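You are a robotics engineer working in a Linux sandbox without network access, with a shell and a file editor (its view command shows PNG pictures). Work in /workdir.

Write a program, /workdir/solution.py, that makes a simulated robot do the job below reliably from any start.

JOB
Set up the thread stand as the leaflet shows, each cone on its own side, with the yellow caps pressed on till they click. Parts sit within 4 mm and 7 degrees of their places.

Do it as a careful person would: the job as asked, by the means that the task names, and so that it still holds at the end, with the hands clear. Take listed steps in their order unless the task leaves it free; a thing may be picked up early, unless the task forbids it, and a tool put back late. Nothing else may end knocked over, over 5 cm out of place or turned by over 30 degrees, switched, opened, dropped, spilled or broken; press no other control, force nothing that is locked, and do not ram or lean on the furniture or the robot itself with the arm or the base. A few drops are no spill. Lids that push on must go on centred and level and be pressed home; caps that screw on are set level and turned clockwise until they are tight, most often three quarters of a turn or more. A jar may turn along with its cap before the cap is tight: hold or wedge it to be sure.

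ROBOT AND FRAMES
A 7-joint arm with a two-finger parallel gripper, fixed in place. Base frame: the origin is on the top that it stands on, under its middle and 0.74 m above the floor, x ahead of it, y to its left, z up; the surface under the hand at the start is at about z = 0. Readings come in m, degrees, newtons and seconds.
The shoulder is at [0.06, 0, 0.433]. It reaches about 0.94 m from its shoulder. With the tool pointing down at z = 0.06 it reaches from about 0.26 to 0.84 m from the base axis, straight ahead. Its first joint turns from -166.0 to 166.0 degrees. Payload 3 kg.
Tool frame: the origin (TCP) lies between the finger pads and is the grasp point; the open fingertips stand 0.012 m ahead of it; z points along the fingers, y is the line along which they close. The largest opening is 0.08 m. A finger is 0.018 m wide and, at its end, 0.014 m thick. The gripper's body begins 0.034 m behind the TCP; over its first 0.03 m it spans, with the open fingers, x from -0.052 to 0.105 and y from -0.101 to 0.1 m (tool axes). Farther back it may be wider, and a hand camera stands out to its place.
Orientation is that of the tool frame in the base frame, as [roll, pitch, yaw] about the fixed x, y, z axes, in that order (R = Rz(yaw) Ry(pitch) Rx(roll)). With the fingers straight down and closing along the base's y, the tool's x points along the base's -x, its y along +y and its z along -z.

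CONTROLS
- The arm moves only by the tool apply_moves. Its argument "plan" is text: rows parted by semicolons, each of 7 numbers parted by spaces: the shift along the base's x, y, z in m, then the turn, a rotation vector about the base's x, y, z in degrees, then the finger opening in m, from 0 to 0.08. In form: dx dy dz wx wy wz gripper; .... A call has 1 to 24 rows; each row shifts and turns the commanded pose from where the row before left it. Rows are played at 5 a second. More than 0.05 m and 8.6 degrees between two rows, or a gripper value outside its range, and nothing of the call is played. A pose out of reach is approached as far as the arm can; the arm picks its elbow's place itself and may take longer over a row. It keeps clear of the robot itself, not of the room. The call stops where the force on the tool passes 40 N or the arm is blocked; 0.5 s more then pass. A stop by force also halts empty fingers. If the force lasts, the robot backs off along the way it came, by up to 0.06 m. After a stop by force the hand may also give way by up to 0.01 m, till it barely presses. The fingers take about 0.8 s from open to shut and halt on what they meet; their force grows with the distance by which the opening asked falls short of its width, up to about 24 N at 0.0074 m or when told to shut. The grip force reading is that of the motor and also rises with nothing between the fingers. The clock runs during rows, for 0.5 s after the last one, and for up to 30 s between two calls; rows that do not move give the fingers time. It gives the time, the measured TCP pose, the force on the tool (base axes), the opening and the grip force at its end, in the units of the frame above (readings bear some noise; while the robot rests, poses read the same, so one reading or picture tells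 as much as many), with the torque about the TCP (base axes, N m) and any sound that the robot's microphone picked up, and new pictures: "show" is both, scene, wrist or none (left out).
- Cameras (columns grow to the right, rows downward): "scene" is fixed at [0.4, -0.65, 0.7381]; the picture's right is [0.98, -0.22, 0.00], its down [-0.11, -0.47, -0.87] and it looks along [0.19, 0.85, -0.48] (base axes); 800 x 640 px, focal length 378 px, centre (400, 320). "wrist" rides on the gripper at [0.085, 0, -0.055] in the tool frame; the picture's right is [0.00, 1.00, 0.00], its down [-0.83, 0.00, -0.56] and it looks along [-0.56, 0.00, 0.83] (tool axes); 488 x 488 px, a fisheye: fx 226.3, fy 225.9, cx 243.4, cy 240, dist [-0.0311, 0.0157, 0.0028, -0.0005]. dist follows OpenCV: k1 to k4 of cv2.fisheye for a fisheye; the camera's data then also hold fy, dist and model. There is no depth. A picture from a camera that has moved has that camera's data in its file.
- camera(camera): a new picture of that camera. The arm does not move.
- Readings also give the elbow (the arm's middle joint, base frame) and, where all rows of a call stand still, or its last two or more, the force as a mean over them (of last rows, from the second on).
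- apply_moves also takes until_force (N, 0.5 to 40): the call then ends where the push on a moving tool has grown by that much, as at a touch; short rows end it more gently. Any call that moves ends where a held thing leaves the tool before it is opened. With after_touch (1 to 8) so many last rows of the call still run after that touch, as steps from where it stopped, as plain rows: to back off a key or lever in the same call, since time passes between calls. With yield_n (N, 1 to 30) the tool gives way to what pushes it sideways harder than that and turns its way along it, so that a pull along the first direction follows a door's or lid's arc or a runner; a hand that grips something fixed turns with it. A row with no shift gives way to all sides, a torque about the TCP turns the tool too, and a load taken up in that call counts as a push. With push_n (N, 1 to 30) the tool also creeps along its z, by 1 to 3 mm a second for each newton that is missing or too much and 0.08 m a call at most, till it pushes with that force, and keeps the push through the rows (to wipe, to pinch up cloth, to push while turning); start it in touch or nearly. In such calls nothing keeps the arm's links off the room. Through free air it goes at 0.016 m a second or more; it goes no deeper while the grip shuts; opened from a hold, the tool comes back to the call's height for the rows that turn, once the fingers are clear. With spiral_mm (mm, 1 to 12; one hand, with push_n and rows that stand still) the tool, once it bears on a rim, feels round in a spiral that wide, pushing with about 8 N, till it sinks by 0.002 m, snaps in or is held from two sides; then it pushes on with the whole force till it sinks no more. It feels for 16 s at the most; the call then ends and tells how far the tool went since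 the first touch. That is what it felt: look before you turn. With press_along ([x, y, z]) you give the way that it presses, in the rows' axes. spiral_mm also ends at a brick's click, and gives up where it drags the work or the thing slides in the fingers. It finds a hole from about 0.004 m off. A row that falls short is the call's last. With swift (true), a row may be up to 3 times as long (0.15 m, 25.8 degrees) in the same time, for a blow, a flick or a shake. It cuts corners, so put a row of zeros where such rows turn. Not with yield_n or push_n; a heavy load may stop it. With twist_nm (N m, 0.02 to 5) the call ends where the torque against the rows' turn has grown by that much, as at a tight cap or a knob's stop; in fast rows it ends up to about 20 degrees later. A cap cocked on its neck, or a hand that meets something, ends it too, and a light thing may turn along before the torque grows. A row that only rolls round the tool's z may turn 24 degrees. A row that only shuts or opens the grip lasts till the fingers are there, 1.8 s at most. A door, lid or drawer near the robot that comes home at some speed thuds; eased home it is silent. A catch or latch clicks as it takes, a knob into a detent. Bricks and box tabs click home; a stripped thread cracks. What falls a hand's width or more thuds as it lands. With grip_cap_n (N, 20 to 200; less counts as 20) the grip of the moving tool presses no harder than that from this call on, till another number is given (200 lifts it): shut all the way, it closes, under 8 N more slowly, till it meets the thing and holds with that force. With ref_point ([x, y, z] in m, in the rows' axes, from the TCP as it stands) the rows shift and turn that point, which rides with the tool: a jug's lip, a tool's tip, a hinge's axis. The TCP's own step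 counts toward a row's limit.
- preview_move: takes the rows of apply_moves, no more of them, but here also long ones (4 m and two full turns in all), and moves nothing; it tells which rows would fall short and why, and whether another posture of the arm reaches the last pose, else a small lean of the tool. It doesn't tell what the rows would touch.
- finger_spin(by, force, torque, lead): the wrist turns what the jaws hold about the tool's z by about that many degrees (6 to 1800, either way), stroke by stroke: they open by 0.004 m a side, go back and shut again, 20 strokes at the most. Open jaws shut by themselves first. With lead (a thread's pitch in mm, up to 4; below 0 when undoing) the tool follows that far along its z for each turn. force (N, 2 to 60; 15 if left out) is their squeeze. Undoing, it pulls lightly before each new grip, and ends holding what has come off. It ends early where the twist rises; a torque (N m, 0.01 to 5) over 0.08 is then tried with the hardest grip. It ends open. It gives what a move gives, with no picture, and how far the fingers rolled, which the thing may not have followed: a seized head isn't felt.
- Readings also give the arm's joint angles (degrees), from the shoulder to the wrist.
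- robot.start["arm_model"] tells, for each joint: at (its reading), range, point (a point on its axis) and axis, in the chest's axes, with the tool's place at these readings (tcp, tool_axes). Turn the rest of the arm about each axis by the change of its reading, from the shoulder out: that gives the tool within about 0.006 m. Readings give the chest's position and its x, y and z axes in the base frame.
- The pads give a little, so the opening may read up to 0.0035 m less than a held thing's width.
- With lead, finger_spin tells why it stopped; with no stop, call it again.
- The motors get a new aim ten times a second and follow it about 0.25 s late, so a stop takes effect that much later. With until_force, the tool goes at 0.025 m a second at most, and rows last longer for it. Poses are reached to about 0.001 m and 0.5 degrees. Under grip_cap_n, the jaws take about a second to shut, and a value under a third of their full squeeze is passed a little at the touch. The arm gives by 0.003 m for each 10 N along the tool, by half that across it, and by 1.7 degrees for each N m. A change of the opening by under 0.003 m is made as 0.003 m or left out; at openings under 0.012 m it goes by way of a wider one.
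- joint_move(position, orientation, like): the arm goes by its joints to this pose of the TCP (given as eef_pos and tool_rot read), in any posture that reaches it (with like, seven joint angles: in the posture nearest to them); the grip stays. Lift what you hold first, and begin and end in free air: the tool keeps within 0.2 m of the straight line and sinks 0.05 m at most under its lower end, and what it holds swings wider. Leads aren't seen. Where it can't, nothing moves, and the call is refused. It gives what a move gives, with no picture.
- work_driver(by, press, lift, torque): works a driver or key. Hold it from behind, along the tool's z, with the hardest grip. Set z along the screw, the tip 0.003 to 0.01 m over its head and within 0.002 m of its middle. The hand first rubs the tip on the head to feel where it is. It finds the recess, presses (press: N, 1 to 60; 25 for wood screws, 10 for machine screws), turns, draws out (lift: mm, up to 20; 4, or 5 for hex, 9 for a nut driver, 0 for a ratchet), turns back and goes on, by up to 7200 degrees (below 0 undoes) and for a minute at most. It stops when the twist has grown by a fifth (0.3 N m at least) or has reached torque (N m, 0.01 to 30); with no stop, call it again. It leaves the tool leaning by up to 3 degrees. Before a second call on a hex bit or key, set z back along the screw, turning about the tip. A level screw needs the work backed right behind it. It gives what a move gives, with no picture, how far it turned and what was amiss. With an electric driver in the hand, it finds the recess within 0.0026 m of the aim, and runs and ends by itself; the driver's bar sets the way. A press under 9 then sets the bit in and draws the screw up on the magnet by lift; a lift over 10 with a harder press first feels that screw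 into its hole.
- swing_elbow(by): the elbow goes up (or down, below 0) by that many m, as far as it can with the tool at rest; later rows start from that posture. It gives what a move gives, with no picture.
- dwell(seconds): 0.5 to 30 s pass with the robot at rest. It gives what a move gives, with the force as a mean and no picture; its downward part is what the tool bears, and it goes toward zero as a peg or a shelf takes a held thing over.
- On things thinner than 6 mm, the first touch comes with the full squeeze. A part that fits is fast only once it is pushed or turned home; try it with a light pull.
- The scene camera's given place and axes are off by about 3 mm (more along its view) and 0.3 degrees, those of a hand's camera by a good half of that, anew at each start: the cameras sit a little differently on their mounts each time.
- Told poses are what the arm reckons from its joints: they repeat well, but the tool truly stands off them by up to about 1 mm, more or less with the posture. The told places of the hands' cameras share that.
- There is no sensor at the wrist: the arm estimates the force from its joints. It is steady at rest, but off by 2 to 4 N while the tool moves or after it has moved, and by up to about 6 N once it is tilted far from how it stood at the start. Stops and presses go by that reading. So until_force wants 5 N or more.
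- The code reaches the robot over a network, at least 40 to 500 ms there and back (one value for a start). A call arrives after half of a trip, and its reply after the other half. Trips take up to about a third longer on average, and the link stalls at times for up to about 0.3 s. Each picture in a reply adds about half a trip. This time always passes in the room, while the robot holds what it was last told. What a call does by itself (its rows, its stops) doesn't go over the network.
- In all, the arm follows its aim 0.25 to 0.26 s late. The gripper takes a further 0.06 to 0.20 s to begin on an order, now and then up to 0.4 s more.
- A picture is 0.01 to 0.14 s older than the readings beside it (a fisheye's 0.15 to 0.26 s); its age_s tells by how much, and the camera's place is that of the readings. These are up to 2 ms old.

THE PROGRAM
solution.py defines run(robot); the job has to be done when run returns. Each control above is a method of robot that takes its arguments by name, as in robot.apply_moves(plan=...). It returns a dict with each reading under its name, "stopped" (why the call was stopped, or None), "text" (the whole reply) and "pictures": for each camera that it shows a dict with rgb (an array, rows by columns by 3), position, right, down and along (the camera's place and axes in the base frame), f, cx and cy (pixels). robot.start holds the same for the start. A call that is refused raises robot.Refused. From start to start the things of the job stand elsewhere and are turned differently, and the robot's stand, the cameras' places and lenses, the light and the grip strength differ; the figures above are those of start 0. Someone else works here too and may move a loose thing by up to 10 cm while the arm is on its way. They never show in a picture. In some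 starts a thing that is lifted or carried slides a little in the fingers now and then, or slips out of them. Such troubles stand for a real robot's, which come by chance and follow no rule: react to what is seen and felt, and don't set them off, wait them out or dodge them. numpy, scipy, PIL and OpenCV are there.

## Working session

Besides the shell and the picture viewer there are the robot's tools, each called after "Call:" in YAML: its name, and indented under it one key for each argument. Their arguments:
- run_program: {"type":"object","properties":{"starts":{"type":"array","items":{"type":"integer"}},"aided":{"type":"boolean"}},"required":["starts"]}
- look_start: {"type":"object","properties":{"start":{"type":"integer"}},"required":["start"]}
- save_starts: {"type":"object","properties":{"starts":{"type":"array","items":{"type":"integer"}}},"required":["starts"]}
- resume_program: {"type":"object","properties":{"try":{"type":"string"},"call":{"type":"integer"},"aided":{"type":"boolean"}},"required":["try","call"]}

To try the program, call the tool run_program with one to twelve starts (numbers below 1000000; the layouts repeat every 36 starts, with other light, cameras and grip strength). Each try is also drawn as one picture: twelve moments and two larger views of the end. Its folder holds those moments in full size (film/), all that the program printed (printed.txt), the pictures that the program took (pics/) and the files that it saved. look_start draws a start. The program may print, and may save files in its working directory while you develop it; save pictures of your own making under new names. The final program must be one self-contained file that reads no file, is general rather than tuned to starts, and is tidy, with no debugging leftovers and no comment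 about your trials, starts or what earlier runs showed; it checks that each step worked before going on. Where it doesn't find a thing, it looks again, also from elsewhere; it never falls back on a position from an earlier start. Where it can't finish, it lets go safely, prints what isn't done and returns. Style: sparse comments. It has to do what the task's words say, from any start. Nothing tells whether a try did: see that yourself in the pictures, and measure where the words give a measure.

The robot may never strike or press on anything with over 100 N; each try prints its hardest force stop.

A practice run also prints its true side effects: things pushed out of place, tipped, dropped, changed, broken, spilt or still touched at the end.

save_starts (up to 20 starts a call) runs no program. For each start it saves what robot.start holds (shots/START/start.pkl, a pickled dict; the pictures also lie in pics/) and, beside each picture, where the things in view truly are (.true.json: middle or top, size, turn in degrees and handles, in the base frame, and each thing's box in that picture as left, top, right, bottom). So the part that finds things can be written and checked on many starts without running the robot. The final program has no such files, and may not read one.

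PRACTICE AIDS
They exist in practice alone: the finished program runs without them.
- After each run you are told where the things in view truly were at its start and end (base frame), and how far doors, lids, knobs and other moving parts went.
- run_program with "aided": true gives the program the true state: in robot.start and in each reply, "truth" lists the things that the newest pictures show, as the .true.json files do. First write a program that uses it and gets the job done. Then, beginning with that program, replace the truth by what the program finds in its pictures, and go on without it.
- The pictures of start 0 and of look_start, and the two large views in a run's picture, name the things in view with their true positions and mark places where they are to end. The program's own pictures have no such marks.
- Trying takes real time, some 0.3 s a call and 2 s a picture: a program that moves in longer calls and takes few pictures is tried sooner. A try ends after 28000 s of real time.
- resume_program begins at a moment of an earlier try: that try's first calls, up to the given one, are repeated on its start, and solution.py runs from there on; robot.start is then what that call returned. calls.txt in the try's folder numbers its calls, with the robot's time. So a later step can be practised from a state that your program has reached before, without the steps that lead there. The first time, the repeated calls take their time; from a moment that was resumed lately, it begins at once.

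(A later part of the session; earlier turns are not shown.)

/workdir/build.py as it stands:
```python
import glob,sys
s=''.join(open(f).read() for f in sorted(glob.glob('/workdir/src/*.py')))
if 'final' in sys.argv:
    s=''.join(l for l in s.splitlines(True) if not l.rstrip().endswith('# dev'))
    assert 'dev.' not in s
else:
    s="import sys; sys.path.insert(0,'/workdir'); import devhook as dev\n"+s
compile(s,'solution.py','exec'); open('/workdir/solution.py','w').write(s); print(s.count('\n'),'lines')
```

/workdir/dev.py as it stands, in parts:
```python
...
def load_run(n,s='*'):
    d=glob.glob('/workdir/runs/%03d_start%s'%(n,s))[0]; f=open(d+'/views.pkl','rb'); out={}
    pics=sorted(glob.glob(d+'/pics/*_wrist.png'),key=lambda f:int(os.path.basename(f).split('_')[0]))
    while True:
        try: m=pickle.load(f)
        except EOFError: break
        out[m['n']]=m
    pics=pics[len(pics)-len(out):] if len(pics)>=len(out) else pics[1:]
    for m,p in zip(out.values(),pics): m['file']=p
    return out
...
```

Call:
run_program:
  starts: [74,75,76,77,78,79,80,81,82,83,84,85]
  aided: false

```text
start 74: the program ran to its end; ended at 506 s after 311 calls; force stops 0; side effects: none; picture: runs/034_start74/film.png
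truly, at the start (base frame, m): thread stand foot middle [0.417, 0.248, 0.018], turned -1.0 degrees; cone spindle middle [0.083, 0.383, 0.067], turned -9.0 degrees; cone holder middle [0.085, 0.267, 0.018], turned -9.0 degrees; red thread cone middle [0.718, 0.327, 0.044], turned -6.0 degrees; cone spindle middle [0.152, 0.373, 0.067], turned -9.0 degrees; cone holder middle [0.184, 0.251, 0.018], turned -9.0 degrees; blue thread cone middle [0.609, 0.338, 0.044], turned -6.0 degrees; guide mast middle [0.221, 0.362, 0.091], turned -9.0 degrees; thread guide middle [0.651, 0.205, 0.013], turned -6.0 degrees; spindle cap middle [0.582, 0.265, 0.013], turned -6.0 degrees; spindle cap middle [0.731, 0.25, 0.013], turned -6.0 degrees; thread cone tray middle [0.657, 0.263, 0.007], turned -6.0 degrees; thread stand leaflet middle [0.41, 0.555, 0.133], turned 0.0 degrees; spindle tray middle [0.141, 0.304, 0.014], turned -9.0 degrees
truly, at the end (base frame, m): thread stand foot middle [0.417, 0.248, 0.018], turned -1.0 degrees; cone holder middle [0.362, 0.231, 0.042], turned -69.0 degrees; red thread cone middle [0.362, 0.232, 0.078], turned -22.0 degrees; cone holder middle [0.472, 0.23, 0.042], turned -86.0 degrees; blue thread cone middle [0.472, 0.231, 0.078], turned 13.0 degrees; guide mast middle [0.418, 0.288, 0.097], turned 0.0 degrees; thread guide middle [0.418, 0.26, 0.172], turned 0.0 degrees; spindle cap middle [0.362, 0.232, 0.132], turned -95.0 degrees; spindle cap middle [0.472, 0.231, 0.132], turned 68.0 degrees; thread stand leaflet middle [0.41, 0.555, 0.133], turned 0.0 degrees; thread cone tray middle [0.657, 0.263, 0.007], turned -6.0 degrees; spindle tray middle [0.141, 0.304, 0.014], turned -9.0 degrees
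red cone, left: the red cone didn't come along
The thread stand is set up.

start 75: the program ran to its end; ended at 495 s after 282 calls; force stops 0; side effects: none; picture: runs/034_start75/film.png
truly, at the start (base frame, m): thread stand foot middle [0.561, 0.169, 0.018], turned 65.0 degrees; cone spindle middle [0.226, 0.039, 0.067], turned 49.0 degrees; cone holder middle [0.325, -0.023, 0.018], turned 49.0 degrees; red thread cone middle [0.727, 0.479, 0.044], turned 31.0 degrees; cone spindle middle [0.272, 0.091, 0.067], turned 49.0 degrees; cone holder middle [0.392, 0.052, 0.018], turned 49.0 degrees; blue thread cone middle [0.633, 0.423, 0.044], turned 31.0 degrees; guide mast middle [0.319, 0.143, 0.091], turned 49.0 degrees; thread guide middle [0.745, 0.341, 0.013], turned 31.0 degrees; spindle cap middle [0.654, 0.348, 0.013], turned 31.0 degrees; spindle cap middle [0.783, 0.425, 0.013], turned 31.0 degrees; spindle tray middle [0.325, 0.045, 0.014], turned 49.0 degrees
truly, at the end (base frame, m): thread stand foot middle [0.561, 0.169, 0.018], turned 65.0 degrees; cone holder middle [0.601, 0.212, 0.042], turned 52.0 degrees; red thread cone middle [0.554, 0.111, 0.078], turned -20.0 degrees; cone holder middle [0.554, 0.112, 0.042], turned -6.0 degrees; blue thread cone middle [0.602, 0.212, 0.078], turned 21.0 degrees; guide mast middle [0.526, 0.186, 0.097], turned 66.0 degrees; thread guide middle [0.552, 0.174, 0.171], turned 66.0 degrees; spindle cap middle [0.554, 0.112, 0.132], turned 51.0 degrees; spindle cap middle [0.601, 0.211, 0.132], turned -100.0 degrees; thread cone tray middle [0.716, 0.391, 0.007], turned 31.0 degrees; thread stand leaflet middle [0.313, 0.393, 0.133], turned 44.0 degrees; spindle tray middle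 [0.325, 0.045, 0.014], turned 49.0 degrees
The thread stand is set up.

start 76: the program ran to its end; ended at 475 s after 289 calls; force stops 0; side effects: none; picture: runs/034_start76/film.png
truly, at the start (base frame, m): thread stand foot middle [0.258, -0.414, 0.018], turned -114.0 degrees; cone spindle middle [0.36, -0.063, 0.067], turned -92.0 degrees; cone holder middle [0.245, -0.079, 0.018], turned -92.0 degrees; red thread cone middle [0.344, -0.726, 0.044], turned -83.0 degrees; cone spindle middle [0.358, -0.133, 0.067], turned -92.0 degrees; cone holder middle [0.241, -0.179, 0.018], turned -92.0 degrees; blue thread cone middle [0.331, -0.617, 0.044], turned -83.0 degrees; guide mast middle [0.355, -0.203, 0.091], turned -92.0 degrees; thread guide middle [0.211, -0.687, 0.013], turned -83.0 degrees; spindle cap middle [0.254, -0.606, 0.013], turned -83.0 degrees; spindle cap middle [0.272, -0.755, 0.013], turned -83.0 degrees; thread stand leaflet middle [0.555, -0.432, 0.133], turned -88.0 degrees; spindle tray middle [0.288, -0.13, 0.014], turned -92.0 degrees
truly, at the end (base frame, m): thread stand foot middle [0.258, -0.414, 0.018], turned -114.0 degrees; red thread cone middle [0.265, -0.356, 0.078], turned -77.0 degrees; cone holder middle [0.219, -0.457, 0.042], turned 138.0 degrees; blue thread cone middle [0.219, -0.457, 0.078], turned -78.0 degrees; guide mast middle [0.294, -0.43, 0.097], turned -113.0 degrees; thread guide middle [0.268, -0.419, 0.172], turned -113.0 degrees; spindle cap middle [0.264, -0.356, 0.132], turned -122.0 degrees; spindle cap middle [0.218, -0.456, 0.132], turned -78.0 degrees; thread stand leaflet middle [0.555, -0.432, 0.133], turned -88.0 degrees; thread cone tray middle [0.268, -0.68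, 0.007], turned -83.0 degrees; spindle tray middle [0.288, -0.13, 0.014], turned -92.0 degrees
The thread stand is set up.

start 77: the program ran to its end; ended at 508 s after 316 calls; force stops 0; side effects: none; picture: runs/034_start77/film.png
truly, at the start (base frame, m): thread stand foot middle [0.291, 0.388, 0.018], turned -97.0 degrees; cone spindle middle [0.354, 0.714, 0.067], turned -93.0 degrees; cone holder middle [0.238, 0.7, 0.018], turned -93.0 degrees; red thread cone middle [0.356, 0.064, 0.044], turned -96.0 degrees; cone spindle middle [0.35, 0.644, 0.067], turned -93.0 degrees; cone holder middle [0.233, 0.601, 0.018], turned -93.0 degrees; blue thread cone middle [0.366, 0.174, 0.044], turned -96.0 degrees; guide mast middle [0.346, 0.574, 0.091], turned -93.0 degrees; thread guide middle [0.234, 0.131, 0.013], turned -96.0 degrees; spindle cap middle [0.294, 0.201, 0.013], turned -96.0 degrees; spindle cap middle [0.279, 0.052, 0.013], turned -96.0 degrees; thread stand leaflet middle [0.555, 0.39, 0.133], turned -90.0 degrees; spindle tray middle [0.28, 0.648, 0.014], turned -93.0 degrees; thread cone tray middle [0.291, 0.126, 0.007], turned -96.0 degrees
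truly, at the end (base frame, m): thread stand foot middle [0.291, 0.388, 0.018], turned -97.0 degrees; cone holder middle [0.267, 0.336, 0.042], turned -160.0 degrees; red thread cone middle [0.28, 0.445, 0.078], turned -87.0 degrees; cone holder middle [0.28, 0.445, 0.042], turned -100.0 degrees; blue thread cone middle [0.267, 0.337, 0.078], turned -104.0 degrees; guide mast middle [0.33, 0.382, 0.097], turned -97.0 degrees; thread guide middle [0.302, 0.386, 0.172], turned -97.0 degrees; spindle cap middle [0.28, 0.445, 0.132], turned 2.0 degrees; spindle cap middle [0.268, 0.337, 0.132], turned -57.0 degrees; thread stand leaflet middle [0.555, 0.39, 0.133], turned -90.0 degrees; spindle tray middle [0.28, 0.648, 0.014], turned -93.0 degrees; thread cone tray middle [0.291, 0.126, 0.007], turned -96.0 degrees
holder, right: the holder isn't where it was
The thread stand is set up.

start 78: the program ran to its end; ended at 534 s after 290 calls; force stops 0; side effects: none; picture: runs/034_start78/film.png
truly, at the start (base frame, m): thread stand foot middle [0.49, 0.195, 0.018], turned -120.0 degrees; cone spindle middle [0.779, 0.355, 0.067], turned -146.0 degrees; cone holder middle [0.697, 0.439, 0.018], turned -146.0 degrees; red thread cone middle [0.347, -0.091, 0.044], turned -134.0 degrees; cone spindle middle [0.721, 0.316, 0.067], turned -146.0 degrees; cone holder middle [0.615, 0.383, 0.018], turned -146.0 degrees; blue thread cone middle [0.423, -0.012, 0.044], turned -134.0 degrees; guide mast middle [0.663, 0.277, 0.091], turned -146.0 degrees; thread guide middle [0.293, 0.037, 0.013], turned -134.0 degrees; spindle cap middle [0.383, 0.055, 0.013], turned -134.0 degrees; spindle cap middle [0.279, -0.054, 0.013], turned -134.0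 degrees; thread cone tray middle [0.335, -0.003, 0.007], turned -134.0 degrees; spindle tray middle [0.681, 0.374, 0.014], turned -146.0 degrees
truly, at the end (base frame, m): thread stand foot middle [0.49, 0.195, 0.018], turned -120.0 degrees; cone holder middle [0.447, 0.156, 0.042], turned -176.0 degrees; red thread cone middle [0.501, 0.252, 0.078], turned -132.0 degrees; cone holder middle [0.501, 0.252, 0.042], turned -175.0 degrees; blue thread cone middle [0.447, 0.156, 0.078], turned -134.0 degrees; guide mast middle [0.525, 0.175, 0.097], turned -120.0 degrees; thread guide middle [0.501, 0.189, 0.172], turned -120.0 degrees; spindle cap middle [0.502, 0.252, 0.132], turned -180.0 degrees; spindle cap middle [0.448, 0.156, 0.132], turned 167.0 degrees; thread stand leaflet middle [0.713, -0.004, 0.133], turned -134.0 degrees; thread cone tray middle [0.335, -0.003, 0.007], turned -134.0 degrees; spindle tray middle [0.681, 0.374, 0.014], turned -146.0 degrees
The thread stand is set up.

start 79: the program ran to its end; ended at 521 s after 302 calls; force stops 0; side effects: none; picture: runs/034_start79/film.png
truly, at the start (base frame, m): thread stand foot middle [0.272, 0.452, 0.018], turned -78.0 degrees; cone spindle middle [0.358, 0.792, 0.067], turned -94.0 degrees; cone holder middle [0.242, 0.78, 0.018], turned -94.0 degrees; red thread cone middle [0.352, 0.098, 0.044], turned -91.0 degrees; cone spindle middle [0.353, 0.722, 0.067], turned -94.0 degrees; cone holder middle [0.235, 0.68, 0.018], turned -94.0 degrees; blue thread cone middle [0.354, 0.208, 0.044], turned -91.0 degrees; guide mast middle [0.348, 0.652, 0.091], turned -94.0 degrees; thread guide middle [0.225, 0.157, 0.013], turned -91.0 degrees; spindle cap middle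 [0.28, 0.23, 0.013], turned -91.0 degrees; spindle cap middle [0.276, 0.08, 0.013], turned -91.0 degrees; thread stand leaflet middle [0.556, 0.418, 0.133], turned -91.0 degrees; thread cone tray middle [0.283, 0.155, 0.007], turned -91.0 degrees
truly, at the end (base frame, m): thread stand foot middle [0.272, 0.452, 0.018], turned -78.0 degrees; cone holder middle [0.266, 0.395, 0.042], turned -130.0 degrees; red thread cone middle [0.242, 0.501, 0.078], turned -78.0 degrees; cone holder middle [0.242, 0.502, 0.042], turned -98.0 degrees; blue thread cone middle [0.266, 0.395, 0.078], turned -79.0 degrees; guide mast middle [0.311, 0.46, 0.097], turned -78.0 degrees; thread guide middle [0.283, 0.454, 0.172], turned -78.0 degrees; spindle cap middle [0.242, 0.502, 0.132], turned -95.0 degrees; spindle cap middle [0.266, 0.395, 0.132], turned 85.0 degrees; thread stand leaflet middle [0.556, 0.418, 0.133], turned -91.0 degrees; spindle tray middle [0.284, 0.727, 0.014], turned -94.0 degrees; thread cone tray middle [0.283, 0.155, 0.007], turned -91.0 degrees
The thread stand is set up.

start 80: the program ran to its end; ended at 499 s after 284 calls; force stops 0; side effects: none; picture: runs/034_start80/film.png
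truly, at the start (base frame, m): thread stand foot middle [0.508, 0.158, 0.018], turned -3.0 degrees; cone spindle middle [0.188, 0.277, 0.067], turned -1.0 degrees; cone holder middle [0.205, 0.162, 0.018], turned -1.0 degrees; red thread cone middle [0.841, 0.233, 0.044], turned -13.0 degrees; cone spindle middle [0.258, 0.275, 0.067], turned -1.0 degrees; cone holder middle [0.305, 0.159, 0.018], turned -1.0 degrees; blue thread cone middle [0.734, 0.258, 0.044], turned -13.0 degrees; guide mast middle [0.328, 0.274, 0.091], turned -1.0 degrees; thread guide middle [0.758, 0.121, 0.013], turned -13.0 degrees; spindle cap middle [0.697, 0.19, 0.013], turned -13.0 degrees; spindle cap middle [0.843, 0.156, 0.013], turned -13.0 degrees; thread stand leaflet middle [0.482, 0.459, 0.133], turned 0.0 degrees; spindle tray middle [0.256, 0.205, 0.014], turned -1.0 degrees
truly, at the end (base frame, m): thread stand foot middle [0.484, 0.237, 0.018], turned 0.0 degrees; cone holder middle [0.539, 0.219, 0.042], turned -1.0 degrees; red thread cone middle [0.43, 0.219, 0.078], turned -28.0 degrees; cone holder middle [0.429, 0.219, 0.042], turned -1.0 degrees; blue thread cone middle [0.539, 0.218, 0.078], turned 5.0 degrees; guide mast middle [0.484, 0.276, 0.097], turned 1.0 degrees; thread guide middle [0.484, 0.247, 0.171], turned 0.0 degrees; spindle cap middle [0.429, 0.219, 0.132], turned 33.0 degrees; spindle cap middle [0.539, 0.219, 0.132], turned 41.0 degrees; thread stand leaflet middle [0.482, 0.459, 0.133], turned 0.0 degrees; spindle tray middle [0.256, 0.205, 0.014], turned -1.0 degrees; thread cone tray middle [0.772, 0.178, 0.007], turned -13.0 degrees
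The thread stand is set up.

start 81: the program ran to its end; ended at 645 s after 339 calls; force stops 0; side effects: none; picture: runs/034_start81/film.png
truly, at the start (base frame, m): thread stand foot middle [0.561, 0.165, 0.018], turned 67.0 degrees; cone spindle middle [0.236, 0.022, 0.067], turned 46.0 degrees; cone holder middle [0.333, -0.043, 0.018], turned 46.0 degrees; red thread cone middle [0.706, 0.462, 0.044], turned 42.0 degrees; cone spindle middle [0.284, 0.073, 0.067], turned 46.0 degrees; cone holder middle [0.402, 0.03, 0.018], turned 46.0 degrees; blue thread cone middle [0.624, 0.388, 0.044], turned 42.0 degrees; guide mast middle [0.333, 0.124, 0.091], turned 46.0 degrees; thread guide middle [0.751, 0.331, 0.013], turned 42.0 degrees; spindle cap middle [0.66, 0.319, 0.013], turned 42.0 degrees; spindle cap middle [0.771, 0.42, 0.013], turned 42.0 degrees; thread stand leaflet middle [0.333, 0.409, 0.133], turned 45.0 degrees; spindle tray middle [0.335, 0.025, 0.014], turned 46.0 degrees; thread cone tray middle [0.712, 0.374, 0.007], turned 42.0 degrees
truly, at the end (base frame, m): thread stand foot middle [0.561, 0.165, 0.018], turned 67.0 degrees; cone holder middle [0.599, 0.209, 0.042], turned 52.0 degrees; red thread cone middle [0.556, 0.108, 0.078], turned 65.0 degrees; cone holder middle [0.556, 0.108, 0.042], turned 10.0 degrees; blue thread cone middle [0.599, 0.209, 0.078], turned 4.0 degrees; guide mast middle [0.525, 0.18, 0.097], turned 68.0 degrees; thread guide middle [0.553, 0.169, 0.171], turned 68.0 degrees; spindle cap middle [0.556, 0.108, 0.132], turned 5.0 degrees; spindle cap middle [0.599, 0.209, 0.132], turned -41.0 degrees; thread cone tray middle [0.712, 0.373, 0.007], turned 42.0 degrees; thread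 stand leaflet middle [0.333, 0.409, 0.133], turned 45.0 degrees; spindle tray middle [0.335, 0.025, 0.014], turned 46.0 degrees
red cone, left: the fingers didn't close on the red cone alone
blue cone, right: the blue cone didn't come along
The thread stand is set up.

start 82: the program ran to its end; ended at 669 s after 335 calls; force stops 0; side effects: none; picture: runs/034_start82/film.png
truly, at the start (base frame, m): thread stand foot middle [0.457, 0.14, 0.018], turned -132.0 degrees; cone spindle middle [0.807, 0.303, 0.067], turned -141.0 degrees; cone holder middle [0.719, 0.38, 0.018], turned -141.0 degrees; red thread cone middle [0.328, -0.16, 0.044], turned -131.0 degrees; cone spindle middle [0.753, 0.259, 0.067], turned -141.0 degrees; cone holder middle [0.642, 0.317, 0.018], turned -141.0 degrees; blue thread cone middle [0.4, -0.077, 0.044], turned -131.0 degrees; guide mast middle [0.698, 0.215, 0.091], turned -141.0 degrees; thread guide middle [0.268, -0.034, 0.013], turned -131.0 degrees; spindle cap middle [0.357, -0.012, 0.013], turned -131.0 degrees; spindle cap middle [0.258, -0.125, 0.013], turned -131.0 degrees; thread stand leaflet middle [0.703, -0.084, 0.133], turned -134.0 degrees; thread cone tray middle [0.311, -0.072, 0.007], turned -131.0 degrees; spindle tray middle [0.709, 0.313, 0.014], turned -141.0 degrees
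truly, at the end (base frame, m): thread stand foot middle [0.457, 0.14, 0.018], turned -132.0 degrees; cone holder middle [0.407, 0.111, 0.042], turned -154.0 degrees; red thread cone middle [0.48, 0.192, 0.078], turned -84.0 degrees; cone holder middle [0.481, 0.193, 0.042], turned 177.0 degrees; blue thread cone middle [0.407, 0.112, 0.078], turned -103.0 degrees; guide mast middle [0.486, 0.114, 0.097], turned -132.0 degrees; thread guide middle [0.464, 0.133, 0.171], turned -132.0 degrees; spindle cap middle [0.481, 0.193, 0.132], turned -93.0 degrees; spindle cap middle [0.407, 0.111, 0.132], turned 83.0 degrees; thread cone tray middle [0.311, -0.072, 0.007], turned -131.0 degrees; thread stand leaflet middle [0.703, -0.084, 0.133], turned -134.0 degrees; spindle tray middle [0.709, 0.313, 0.014], turned -141.0 degrees
blue cone, right: the blue cone didn't come along
The thread stand is set up.

start 83: the program ran to its end; ended at 557 s after 295 calls; force stops 0; side effects: none; picture: runs/034_start83/film.png
truly, at the start (base frame, m): thread stand foot middle [0.537, 0.157, 0.018], turned -154.0 degrees; cone spindle middle [0.848, 0.339, 0.067], turned -133.0 degrees; cone holder middle [0.75, 0.403, 0.018], turned -133.0 degrees; red thread cone middle [0.377, -0.119, 0.044], turned -135.0 degrees; cone spindle middle [0.8, 0.288, 0.067], turned -133.0 degrees; cone holder middle [0.682, 0.33, 0.018], turned -133.0 degrees; blue thread cone middle [0.454, -0.04, 0.044], turned -135.0 degrees; guide mast middle [0.752, 0.237, 0.091], turned -133.0 degrees; thread guide middle [0.325, 0.01, 0.013], turned -135.0 degrees; spindle cap middle [0.415, 0.027, 0.013], turned -135.0 degrees; spindle cap middle [0.31, -0.08, 0.013], turned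 -135.0 degrees; thread cone tray middle [0.366, -0.03, 0.007], turned -135.0 degrees; thread stand leaflet middle [0.739, -0.045, 0.133], turned -135.0 degrees
truly, at the end (base frame, m): thread stand foot middle [0.537, 0.157, 0.018], turned -154.0 degrees; cone holder middle [0.48, 0.149, 0.042], turned -154.0 degrees; red thread cone middle [0.578, 0.197, 0.078], turned -94.0 degrees; cone holder middle [0.579, 0.197, 0.042], turned -152.0 degrees; blue thread cone middle [0.48, 0.15, 0.078], turned -110.0 degrees; guide mast middle [0.555, 0.121, 0.097], turned -152.0 degrees; thread guide middle [0.541, 0.146, 0.172], turned -152.0 degrees; spindle cap middle [0.578, 0.197, 0.132], turned -124.0 degrees; spindle cap middle [0.48, 0.15, 0.132], turned 86.0 degrees; thread stand leaflet middle [0.739, -0.045, 0.133], turned -135.0 degrees; thread cone tray middle [0.366, -0.03, 0.007], turned -135.0 degrees; spindle tray middle [0.749, 0.336, 0.014], turned -133.0 degrees
The thread stand is set up.

start 84: the program ran to its end; ended at 586 s after 314 calls; force stops 0; side effects: none; picture: runs/034_start84/film.png
truly, at the start (base frame, m): thread stand foot middle [0.532, 0.145, 0.018], turned 1.0 degrees; cone spindle middle [0.182, 0.279, 0.067], turned 2.0 degrees; cone holder middle [0.207, 0.165, 0.018], turned 2.0 degrees; red thread cone middle [0.825, 0.274, 0.044], turned 12.0 degrees; cone spindle middle [0.252, 0.282, 0.067], turned 2.0 degrees; cone holder middle [0.306, 0.169, 0.018], turned 2.0 degrees; blue thread cone middle [0.718, 0.251, 0.044], turned 12.0 degrees; guide mast middle [0.322, 0.285, 0.091], turned 2.0 degrees; thread guide middle [0.797, 0.137, 0.013], turned 12.0 degrees; spindle cap middle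 [0.713, 0.174, 0.013], turned 12.0 degrees; spindle cap middle [0.86, 0.204, 0.013], turned 12.0 degrees; thread stand leaflet middle [0.51, 0.455, 0.133], turned 0.0 degrees; spindle tray middle [0.255, 0.212, 0.014], turned 2.0 degrees; thread cone tray middle [0.786, 0.194, 0.007], turned 12.0 degrees
truly, at the end (base frame, m): thread stand foot middle [0.532, 0.145, 0.018], turned 1.0 degrees; cone holder middle [0.588, 0.129, 0.042], turned -11.0 degrees; red thread cone middle [0.478, 0.127, 0.078], turned -16.0 degrees; cone holder middle [0.478, 0.126, 0.042], turned -131.0 degrees; blue thread cone middle [0.587, 0.129, 0.078], turned -32.0 degrees; guide mast middle [0.531, 0.185, 0.097], turned 2.0 degrees; thread guide middle [0.532, 0.157, 0.172], turned 2.0 degrees; spindle cap middle [0.478, 0.126, 0.132], turned -63.0 degrees; spindle cap middle [0.587, 0.128, 0.132], turned -91.0 degrees; thread stand leaflet middle [0.51, 0.455, 0.133], turned 0.0 degrees; thread cone tray middle [0.786, 0.194, 0.007], turned 12.0 degrees; spindle tray middle [0.255, 0.212, 0.014], turned 2.0 degrees
red cone, left: the red cone isn't where it was
The thread stand is set up.

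start 85: the program ran to its end; ended at 525 s after 292 calls; force stops 0; side effects: none; picture: runs/034_start85/film.png
truly, at the start (base frame, m): thread stand foot middle [0.493, -0.266, 0.018], turned -161.0 degrees; cone spindle middle [0.811, -0.365, 0.067], turned 173.0 degrees; cone holder middle [0.805, -0.249, 0.018], turned 173.0 degrees; red thread cone middle [0.165, -0.345, 0.044], turned 174.0 degrees; cone spindle middle [0.742, -0.357, 0.067], turned 173.0 degrees; cone holder middle [0.705, -0.237, 0.018], turned 173.0 degrees; blue thread cone middle [0.274, -0.357, 0.044], turned 174.0 degrees; guide mast middle [0.672, -0.349, 0.091], turned 173.0 degrees; thread guide middle [0.234, -0.224, 0.013], turned 174.0 degrees; spindle cap middle [0.302, -0.285, 0.013], turned 174.0 degrees; spindle cap middle [0.153, -0.268, 0.013], turned 174.0 degrees; thread cone tray middle [0.227, -0.281, 0.007], turned 174.0 degrees; thread stand leaflet middle [0.49, -0.555, 0.133], turned 180.0 degrees
truly, at the end (base frame, m): thread stand foot middle [0.469, -0.331, 0.018], turned -160.0 degrees; cone holder middle [0.411, -0.332, 0.042], turned 128.0 degrees; red thread cone middle [0.514, -0.296, 0.078], turned -137.0 degrees; cone holder middle [0.515, -0.296, 0.042], turned 163.0 degrees; blue thread cone middle [0.411, -0.333, 0.078], turned -170.0 degrees; guide mast middle [0.482, -0.368, 0.097], turned -161.0 degrees; thread guide middle [0.473, -0.342, 0.172], turned -161.0 degrees; spindle cap middle [0.515, -0.295, 0.132], turned -137.0 degrees; spindle cap middle [0.411, -0.332, 0.132], turned 178.0 degrees; thread stand leaflet middle [0.49, -0.555, 0.133], turned 180.0 degrees; thread cone tray middle [0.227, -0.281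, 0.007], turned 174.0 degrees; spindle tray middle [0.75, -0.288, 0.014], turned 173.0 degrees
The thread stand is set up.
```

```bash
cd /workdir; ls runs/034_start81; for s in 74 81 82; do echo == $s; grep -n -i -E "left the tool|stopped|thud|blocked" runs/034_start$s/calls.txt | cut -c1-260 | head -12; done; head -5 runs/034_start81/calls.txt | cut -c1-300
```

```text
calls.txt
film
film.png
pics
printed.txt
solution.py
== 74
== 81
== 82
1 2.1 s apply_moves
2 4.1 s joint_move
3 5.0 s apply_moves
4 7.3 s joint_move
5 8.2 s apply_moves
```

View /workdir/runs/034_start81/film.png

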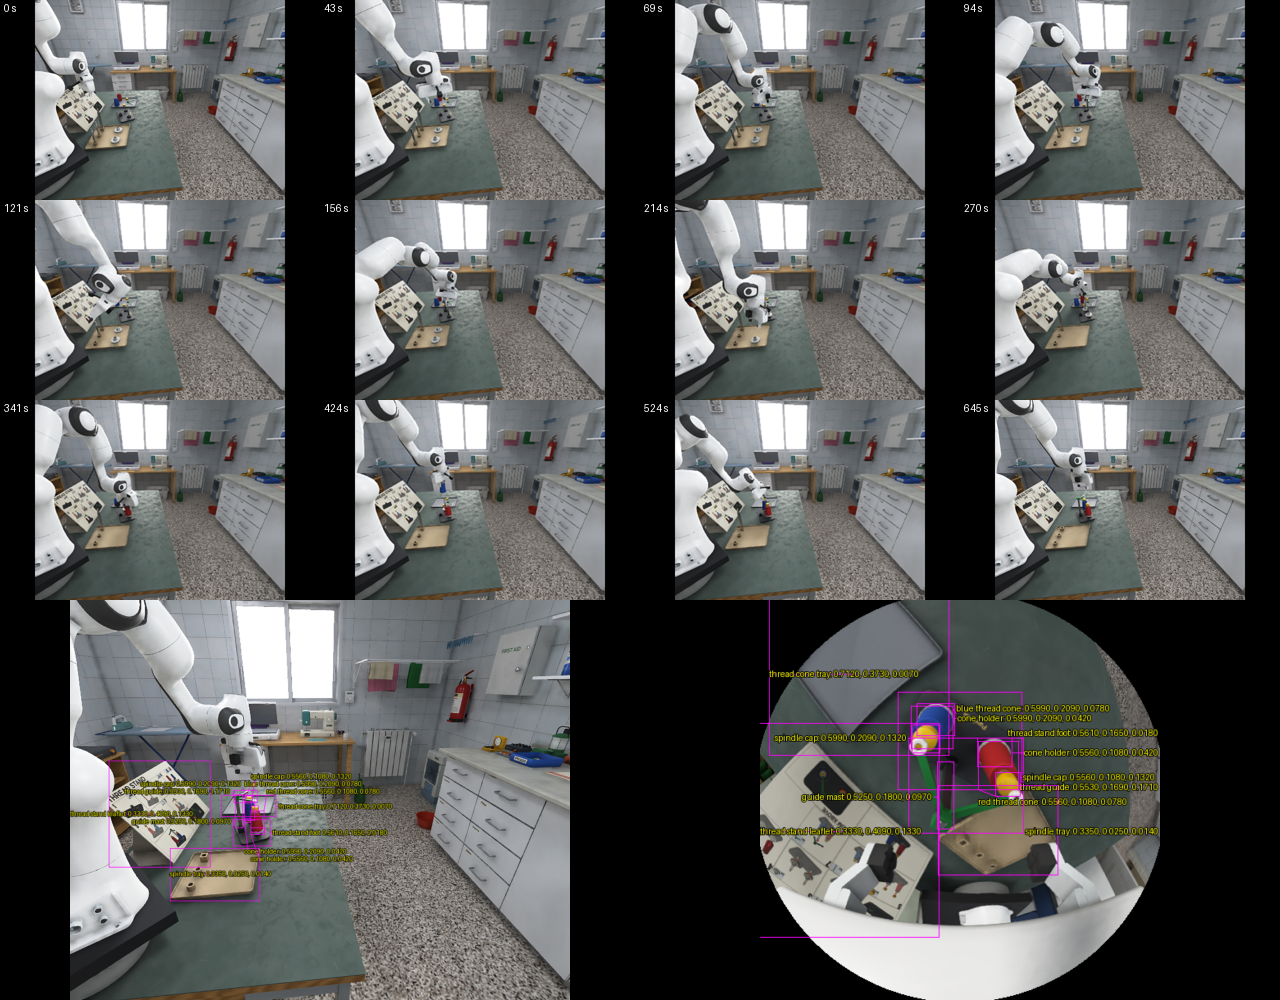

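```bash
cd /workdir; grep -l "didn't come along" runs/0[23]*/printed.txt | while read f; do echo $f $(grep "didn't come along" $f | head -3 | tr '\n' '|'); done; echo; grep -l "didn't close on" runs/0[23]*/printed.txt | while read f; do echo $f $(grep "didn't close on" $f | head -3| tr '\n' '|'); done; ls runs/034_start81/pics | head -8; ls runs/034_start81/pics | wc -l; cat tmp/m1.py; cat tmp/lg.sh; cat tmp/ev.sh
```

```text
runs/020_start8/printed.txt blue cone, right: the blue cone didn't come along|
runs/034_start74/printed.txt red cone, left: the red cone didn't come along|
runs/034_start81/printed.txt blue cone, right: the blue cone didn't come along|
runs/034_start82/printed.txt blue cone, right: the blue cone didn't come along|

runs/025_start48/printed.txt cap, right: the fingers didn't close on the cap alone|
runs/032_start124/printed.txt red cone, left: the fingers didn't close on the red cone alone|
runs/034_start81/printed.txt red cone, left: the fingers didn't close on the red cone alone|
000_scene.json
000_scene.png
000_wrist.json
000_wrist.png
003_wrist.json
003_wrist.png
006_wrist.json
006_wrist.png
214
exec(open('dev.py').read())
import sys
M=load_run(int(sys.argv[1]),sys.argv[2]); ms=sorted(M.values(),key=lambda m:m['call'])
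ms=[m for m in ms if m['n'] in map(int,sys.argv[3:])]
ims=[cv2.imread(m['file'])[:400] for m in ms]
cv2.imwrite('tmp/o.png',np.vstack([np.hstack(ims[i:i+3]) for i in range(0,len(ims),3)]))
#!/bin/bash
# lg.sh run start [pattern-to-drop]
grep -v -E "${3:-follow|discover|-- view|travel|calibrated| aim | load |rod slide|between|gripped|put }" /workdir/runs/$(printf %03d $1)_start$2/log.txt | sed 's/stopped: stopped in row/stop row/; s/: the force on the tool changed by as much.*/ (touch)/' | cut -c1-125
#!/bin/bash
# the unusual events of a run
for d in /workdir/runs/$(printf %03d $1)_start${2:-*}; do echo "== $(basename $d)"
awk '/TROUBLE|DROP/{f=1} /DROP|TROUBLE|REFUSED|NO ROUTE|MOVED|set down|drag|touched|press home|slid |thud|END/{print;next} f&&/peck .0. 0. 0./{print;next} f&&/discover.*True|pick |gripped|on site|DOUBT/{print} /on site/{if($0!~/ 0\.[01][0-9] /)f=0}' $d/log.txt | sed 's/hold \[ *[-0-9.]* *[-0-9.]* *\([-0-9.]*\) *\] \(0\.[0-9][0-9][0-9]\)[0-9]*/hold \1 \2/; s/  */ /g' | cut -c1-120 | grep -v -E "thud|dropped on purpose"; done
```

```bash
cd /workdir; cat > tmp/m2.py <<'EOF'
# montage of a final run's own wrist pictures: m2.py RUN START first last [cols]
import sys,glob,cv2,numpy as np,re
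d=f'/workdir/runs/{int(sys.argv[1]):03d}_start{sys.argv[2]}'
fs=sorted(glob.glob(d+'/pics/*_wrist.png'))
num=lambda f:int(f.split('/')[-1].split('_')[0])
fs=[f for f in fs if int(sys.argv[3])<=num(f)<=int(sys.argv[4])]
cols=int(sys.argv[5]) if len(sys.argv)>5 else 4
w=1400//cols
ims=[]
for f in fs:
    im=cv2.resize(cv2.imread(f)[:400],(w,int(w*400/488)),interpolation=cv2.INTER_AREA)
    cv2.putText(im,str(num(f)),(4,16),0,0.55,(0,255,255),2); ims.append(im)
while len(ims)%cols: ims.append(0*ims[0])
cv2.imwrite('/workdir/tmp/o.png',np.vstack([np.hstack(ims[i:i+cols]) for i in range(0,len(ims),cols)]))
print([num(f) for f in fs])
EOF
python3 tmp/m2.py 34 81 130 235 6; cat runs/034_start81/pics/006_wrist.json | head -c 600
```

```text
[130, 132, 134, 138, 141, 143, 153, 157, 159, 161, 171, 173, 176, 178, 180, 183, 186, 188, 190, 194, 196, 198, 208, 211, 213, 216, 226, 228, 231, 233, 235]
{"position": [0.4494, 0.1412, 0.5348], "right": [-0.3425, 0.9395, 0.0019], "down": [0.7774, 0.2824, 0.5621], "along": [0.5276, 0.194, -0.827], "f": 226.3, "cx": 243.4, "cy": 240.0, "fy": 225.9, "dist": [-0.0311, 0.0157, 0.0028, -0.0005], "model": "fisheye", "age_s": 0.185}
```

View /workdir/tmp/o.png

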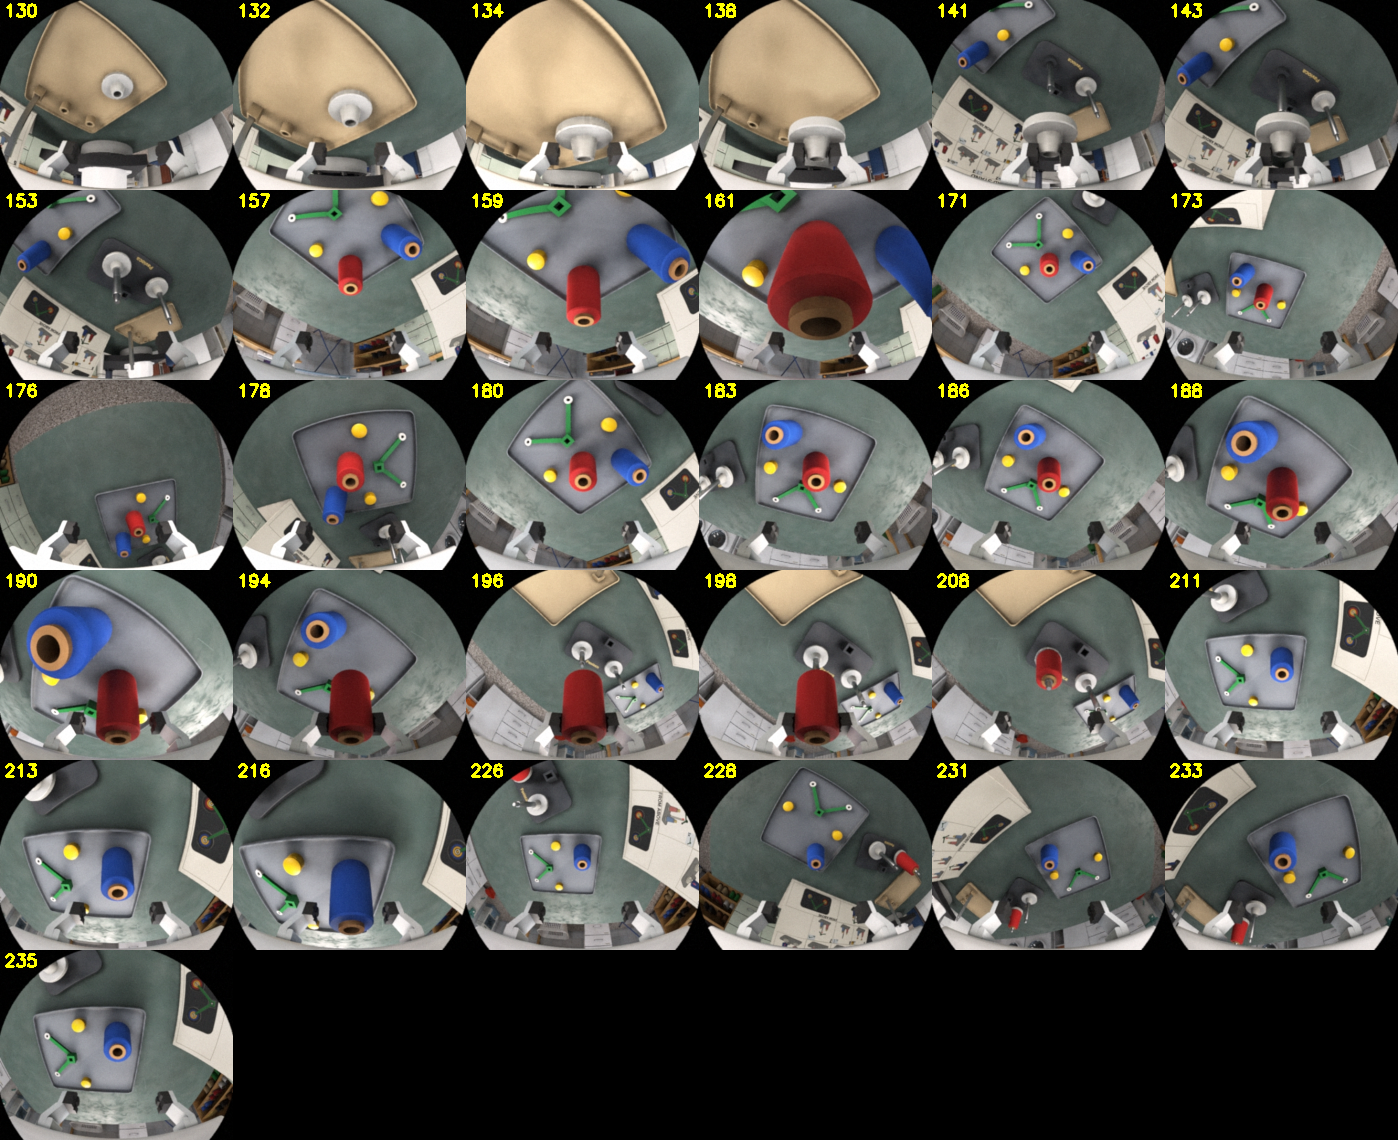

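```bash
cd /workdir; grep -l -E "left the tool" runs/0[23]*/log.txt | while read f; do echo $f $(grep -E "left the tool" $f | head -2 | cut -c1-160| tr '\n' '|'); done; python3 build.py; ls sabotage.json
```

```text
runs/020_start8/log.txt 549.6 c268 stopped: stopped in row 5: the held thing left the tool; the commanded pose is now the measured one|
1998 linesls: cannot access 'sabotage.json': No such file or directory
```

Call:
run_program:
  starts: [74,81,82]
  aided: true

```text
start 74: the program ran to its end; ended at 458 s after 287 calls; force stops 0; side effects: none; picture: runs/035_start74/film.png
truly, at the start (base frame, m): thread stand foot middle [0.417, 0.248, 0.018], turned -1.0 degrees; cone spindle middle [0.083, 0.383, 0.067], turned -9.0 degrees; cone holder middle [0.085, 0.267, 0.018], turned -9.0 degrees; red thread cone middle [0.718, 0.327, 0.044], turned -6.0 degrees; cone spindle middle [0.152, 0.373, 0.067], turned -9.0 degrees; cone holder middle [0.184, 0.251, 0.018], turned -9.0 degrees; blue thread cone middle [0.609, 0.338, 0.044], turned -6.0 degrees; guide mast middle [0.221, 0.362, 0.091], turned -9.0 degrees; thread guide middle [0.651, 0.205, 0.013], turned -6.0 degrees; spindle cap middle [0.582, 0.265, 0.013], turned -6.0 degrees; spindle cap middle [0.731, 0.25, 0.013], turned -6.0 degrees; thread cone tray middle [0.657, 0.263, 0.007], turned -6.0 degrees; thread stand leaflet middle [0.41, 0.555, 0.133], turned 0.0 degrees; spindle tray middle [0.141, 0.304, 0.014], turned -9.0 degrees
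truly, at the end (base frame, m): thread stand foot middle [0.417, 0.248, 0.018], turned -1.0 degrees; cone holder middle [0.362, 0.231, 0.042], turned -69.0 degrees; red thread cone middle [0.362, 0.232, 0.078], turned -24.0 degrees; cone holder middle [0.472, 0.229, 0.042], turned -85.0 degrees; blue thread cone middle [0.471, 0.23, 0.078], turned 9.0 degrees; guide mast middle [0.418, 0.288, 0.097], turned 0.0 degrees; thread guide middle [0.418, 0.26, 0.172], turned 0.0 degrees; spindle cap middle [0.362, 0.232, 0.132], turned -96.0 degrees; spindle cap middle [0.472, 0.23, 0.132], turned 23.0 degrees; thread stand leaflet middle [0.41, 0.555, 0.133], turned 0.0 degrees; thread cone tray middle [0.657, 0.263, 0.007], turned -6.0 degrees; spindle tray middle [0.141, 0.303, 0.014], turned -9.0 degrees
The thread stand is set up.

start 81: the program ran to its end; ended at 571 s after 317 calls; force stops 0; side effects: none; picture: runs/035_start81/film.png
truly, at the start (base frame, m): thread stand foot middle [0.561, 0.165, 0.018], turned 67.0 degrees; cone spindle middle [0.236, 0.022, 0.067], turned 46.0 degrees; cone holder middle [0.333, -0.043, 0.018], turned 46.0 degrees; red thread cone middle [0.706, 0.462, 0.044], turned 42.0 degrees; cone spindle middle [0.284, 0.073, 0.067], turned 46.0 degrees; cone holder middle [0.402, 0.03, 0.018], turned 46.0 degrees; blue thread cone middle [0.624, 0.388, 0.044], turned 42.0 degrees; guide mast middle [0.333, 0.124, 0.091], turned 46.0 degrees; thread guide middle [0.751, 0.331, 0.013], turned 42.0 degrees; spindle cap middle [0.66, 0.319, 0.013], turned 42.0 degrees; spindle cap middle [0.771, 0.42, 0.013], turned 42.0 degrees; thread stand leaflet middle [0.333, 0.409, 0.133], turned 45.0 degrees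; spindle tray middle [0.335, 0.025, 0.014], turned 46.0 degrees; thread cone tray middle [0.712, 0.374, 0.007], turned 42.0 degrees
truly, at the end (base frame, m): thread stand foot middle [0.561, 0.165, 0.018], turned 67.0 degrees; cone holder middle [0.599, 0.208, 0.042], turned 37.0 degrees; red thread cone middle [0.556, 0.107, 0.078], turned -41.0 degrees; cone holder middle [0.556, 0.107, 0.042], turned 10.0 degrees; blue thread cone middle [0.6, 0.209, 0.078], turned 35.0 degrees; guide mast middle [0.526, 0.18, 0.097], turned 67.0 degrees; thread guide middle [0.553, 0.169, 0.171], turned 67.0 degrees; spindle cap middle [0.556, 0.107, 0.132], turned 68.0 degrees; spindle cap middle [0.599, 0.208, 0.132], turned -115.0 degrees; thread cone tray middle [0.712, 0.374, 0.007], turned 42.0 degrees; thread stand leaflet middle [0.333, 0.409, 0.133], turned 45.0 degrees; spindle tray middle [0.335, 0.025, 0.014], turned 46.0 degrees
spindle, right: the spindle didn't come along
The thread stand is set up.

start 82: the program ran to its end; ended at 649 s after 321 calls; force stops 0; side effects: none; picture: runs/035_start82/film.png
truly, at the start (base frame, m): thread stand foot middle [0.457, 0.14, 0.018], turned -132.0 degrees; cone spindle middle [0.807, 0.303, 0.067], turned -141.0 degrees; cone holder middle [0.719, 0.38, 0.018], turned -141.0 degrees; red thread cone middle [0.328, -0.16, 0.044], turned -131.0 degrees; cone spindle middle [0.753, 0.259, 0.067], turned -141.0 degrees; cone holder middle [0.642, 0.317, 0.018], turned -141.0 degrees; blue thread cone middle [0.4, -0.077, 0.044], turned -131.0 degrees; guide mast middle [0.698, 0.215, 0.091], turned -141.0 degrees; thread guide middle [0.268, -0.034, 0.013], turned -131.0 degrees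; spindle cap middle [0.357, -0.012, 0.013], turned -131.0 degrees; spindle cap middle [0.258, -0.125, 0.013], turned -131.0 degrees; thread stand leaflet middle [0.703, -0.084, 0.133], turned -134.0 degrees; thread cone tray middle [0.311, -0.072, 0.007], turned -131.0 degrees; spindle tray middle [0.709, 0.313, 0.014], turned -141.0 degrees
truly, at the end (base frame, m): thread stand foot middle [0.457, 0.14, 0.018], turned -132.0 degrees; cone holder middle [0.407, 0.111, 0.042], turned -151.0 degrees; red thread cone middle [0.481, 0.192, 0.078], turned -76.0 degrees; cone holder middle [0.481, 0.192, 0.042], turned 177.0 degrees; blue thread cone middle [0.408, 0.11, 0.078], turned -98.0 degrees; guide mast middle [0.486, 0.114, 0.097], turned -132.0 degrees; thread guide middle [0.465, 0.133, 0.171], turned -132.0 degrees; spindle cap middle [0.481, 0.192, 0.132], turned -97.0 degrees; spindle cap middle [0.407, 0.111, 0.132], turned 49.0 degrees; thread cone tray middle [0.311, -0.072, 0.007], turned -131.0 degrees; thread stand leaflet middle [0.703, -0.084, 0.133], turned -134.0 degrees; spindle tray middle [0.709, 0.313, 0.014], turned -141.0 degrees
holder, right: the holder isn't where it was
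The thread stand is set up.
```

```bash
cd /workdir; grep -n -B8 -A30 "didn't come along" runs/035_start81/log.txt | cut -c1-170 | grep -v -E "follow|discover.*False"; grep -n -E "left the tool| slid " runs/035*/log.txt | cut -c1-170
```

```text
202- 115.7 c52    aim spindle 0.00 err   0.4  -0.4  -0.2 lean 0.8/0
203- 120.2 c54 -- view 20 tcp [0.293 0.057 0.146] cpu 24
205- 120.2 c54    aim spindle 0.00 err   0.1   0.3  -0.2 lean 0.2/0
206- 123.9 c56 -- view 21 tcp [0.283 0.073 0.105] cpu 25
207- 123.9 c56    between spindle 0.59 err  -0.0   0.1  -0.3 lean 0.0/0
208- 125.4 c57 gripped 0.0118 in tool [-71.6  -0.1  71.1]
209- 127.2 c58    stopped: stopped in row 6: the held thing left the tool; the commanded pose is now the measured one
210: 127.2 c58 TROUBLE the spindle didn't come along [0.283 0.073 0.16 ]
211- 135.1 c64 travel 1 [ -5. -14.  -3. 168.  38.  64.  23.] [ 45. -46.   0. 161.   0.  65.  54.]
212- 138.4 c66 -- view 22 tcp [0.274 0.214 0.42 ] cpu 25
213- 138.4 c66 travel 1 [ 43. -46.   2. 160.   1.  65.  52.] [ 40. -77. -46. 160. -45.  92.  -1.]
214- 141.8 c68 -- view 23 tcp [ 0.32  -0.086  0.42 ] cpu 25
215- 141.8 c68 travel 1 [ 40. -78. -46. 160. -45.  92.  -1.] [  8.  19.   0. 130.   4.  70.   4.]
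216- 146.7 c70 -- view 24 tcp [0.439 0.066 0.2  ] cpu 25
222- 146.7 c70    discover spindle 0.48 err   0.0  -0.6  -0.2 lean 0.2/0 True
224- 146.7 c70 travel 2 [  9.  19.  -1. 130.   5.  70.   3.] [ 31.  -8.   1. 170.   6.  38.   5.]
225- 151.8 c73 -- view 25 tcp [0.267 0.135 0.195] cpu 26
226- 151.8 c73 travel 3 [ 31.  -8.   1. 170.   6.  38.   5.] [-16.  15.   2. 155.  37.  47.   9.]
227- 158.0 c77 -- view 26 tcp [ 0.334 -0.01   0.137] cpu 26
228- 158.0 c77 travel 2 [-14.  15.   0. 155.  38.  47.   9.] [ 36.  11.  -1. 154. -15.  34. -12.]
229- 163.2 c80 -- view 27 tcp [0.346 0.185 0.153] cpu 26
235- 163.2 c80    discover spindle 0.56 err  -0.4  -0.5  -0.6 lean 0.5/0 True
238- 163.2 c80 pick spindle cost 3.12 tilt 45.0 hold [  0.   0. 100.] 0.036000000000000004 lean 0
239- 165.3 c81 travel 3 [ 34.  12.   0. 154. -16.  34. -12.] [ -5.  -1.  -5. 163.  38.  58.  17.]
240- 171.1 c85 -- view 28 tcp [0.307 0.037 0.205] cpu 27
runs/035_start81/log.txt:209: 127.2 c58    stopped: stopped in row 6: the held thing left the tool; the commanded pose is now the measured one
runs/035_start81/log.txt:325: 282.0 c148      slid holder 0.54 err  -0.0   0.3   0.1 lean 0.0/1
runs/035_start81/log.txt:473: 454.9 c249      slid cap 0.64 err  -0.4  -0.9   0.5 lean 5.9/0
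```

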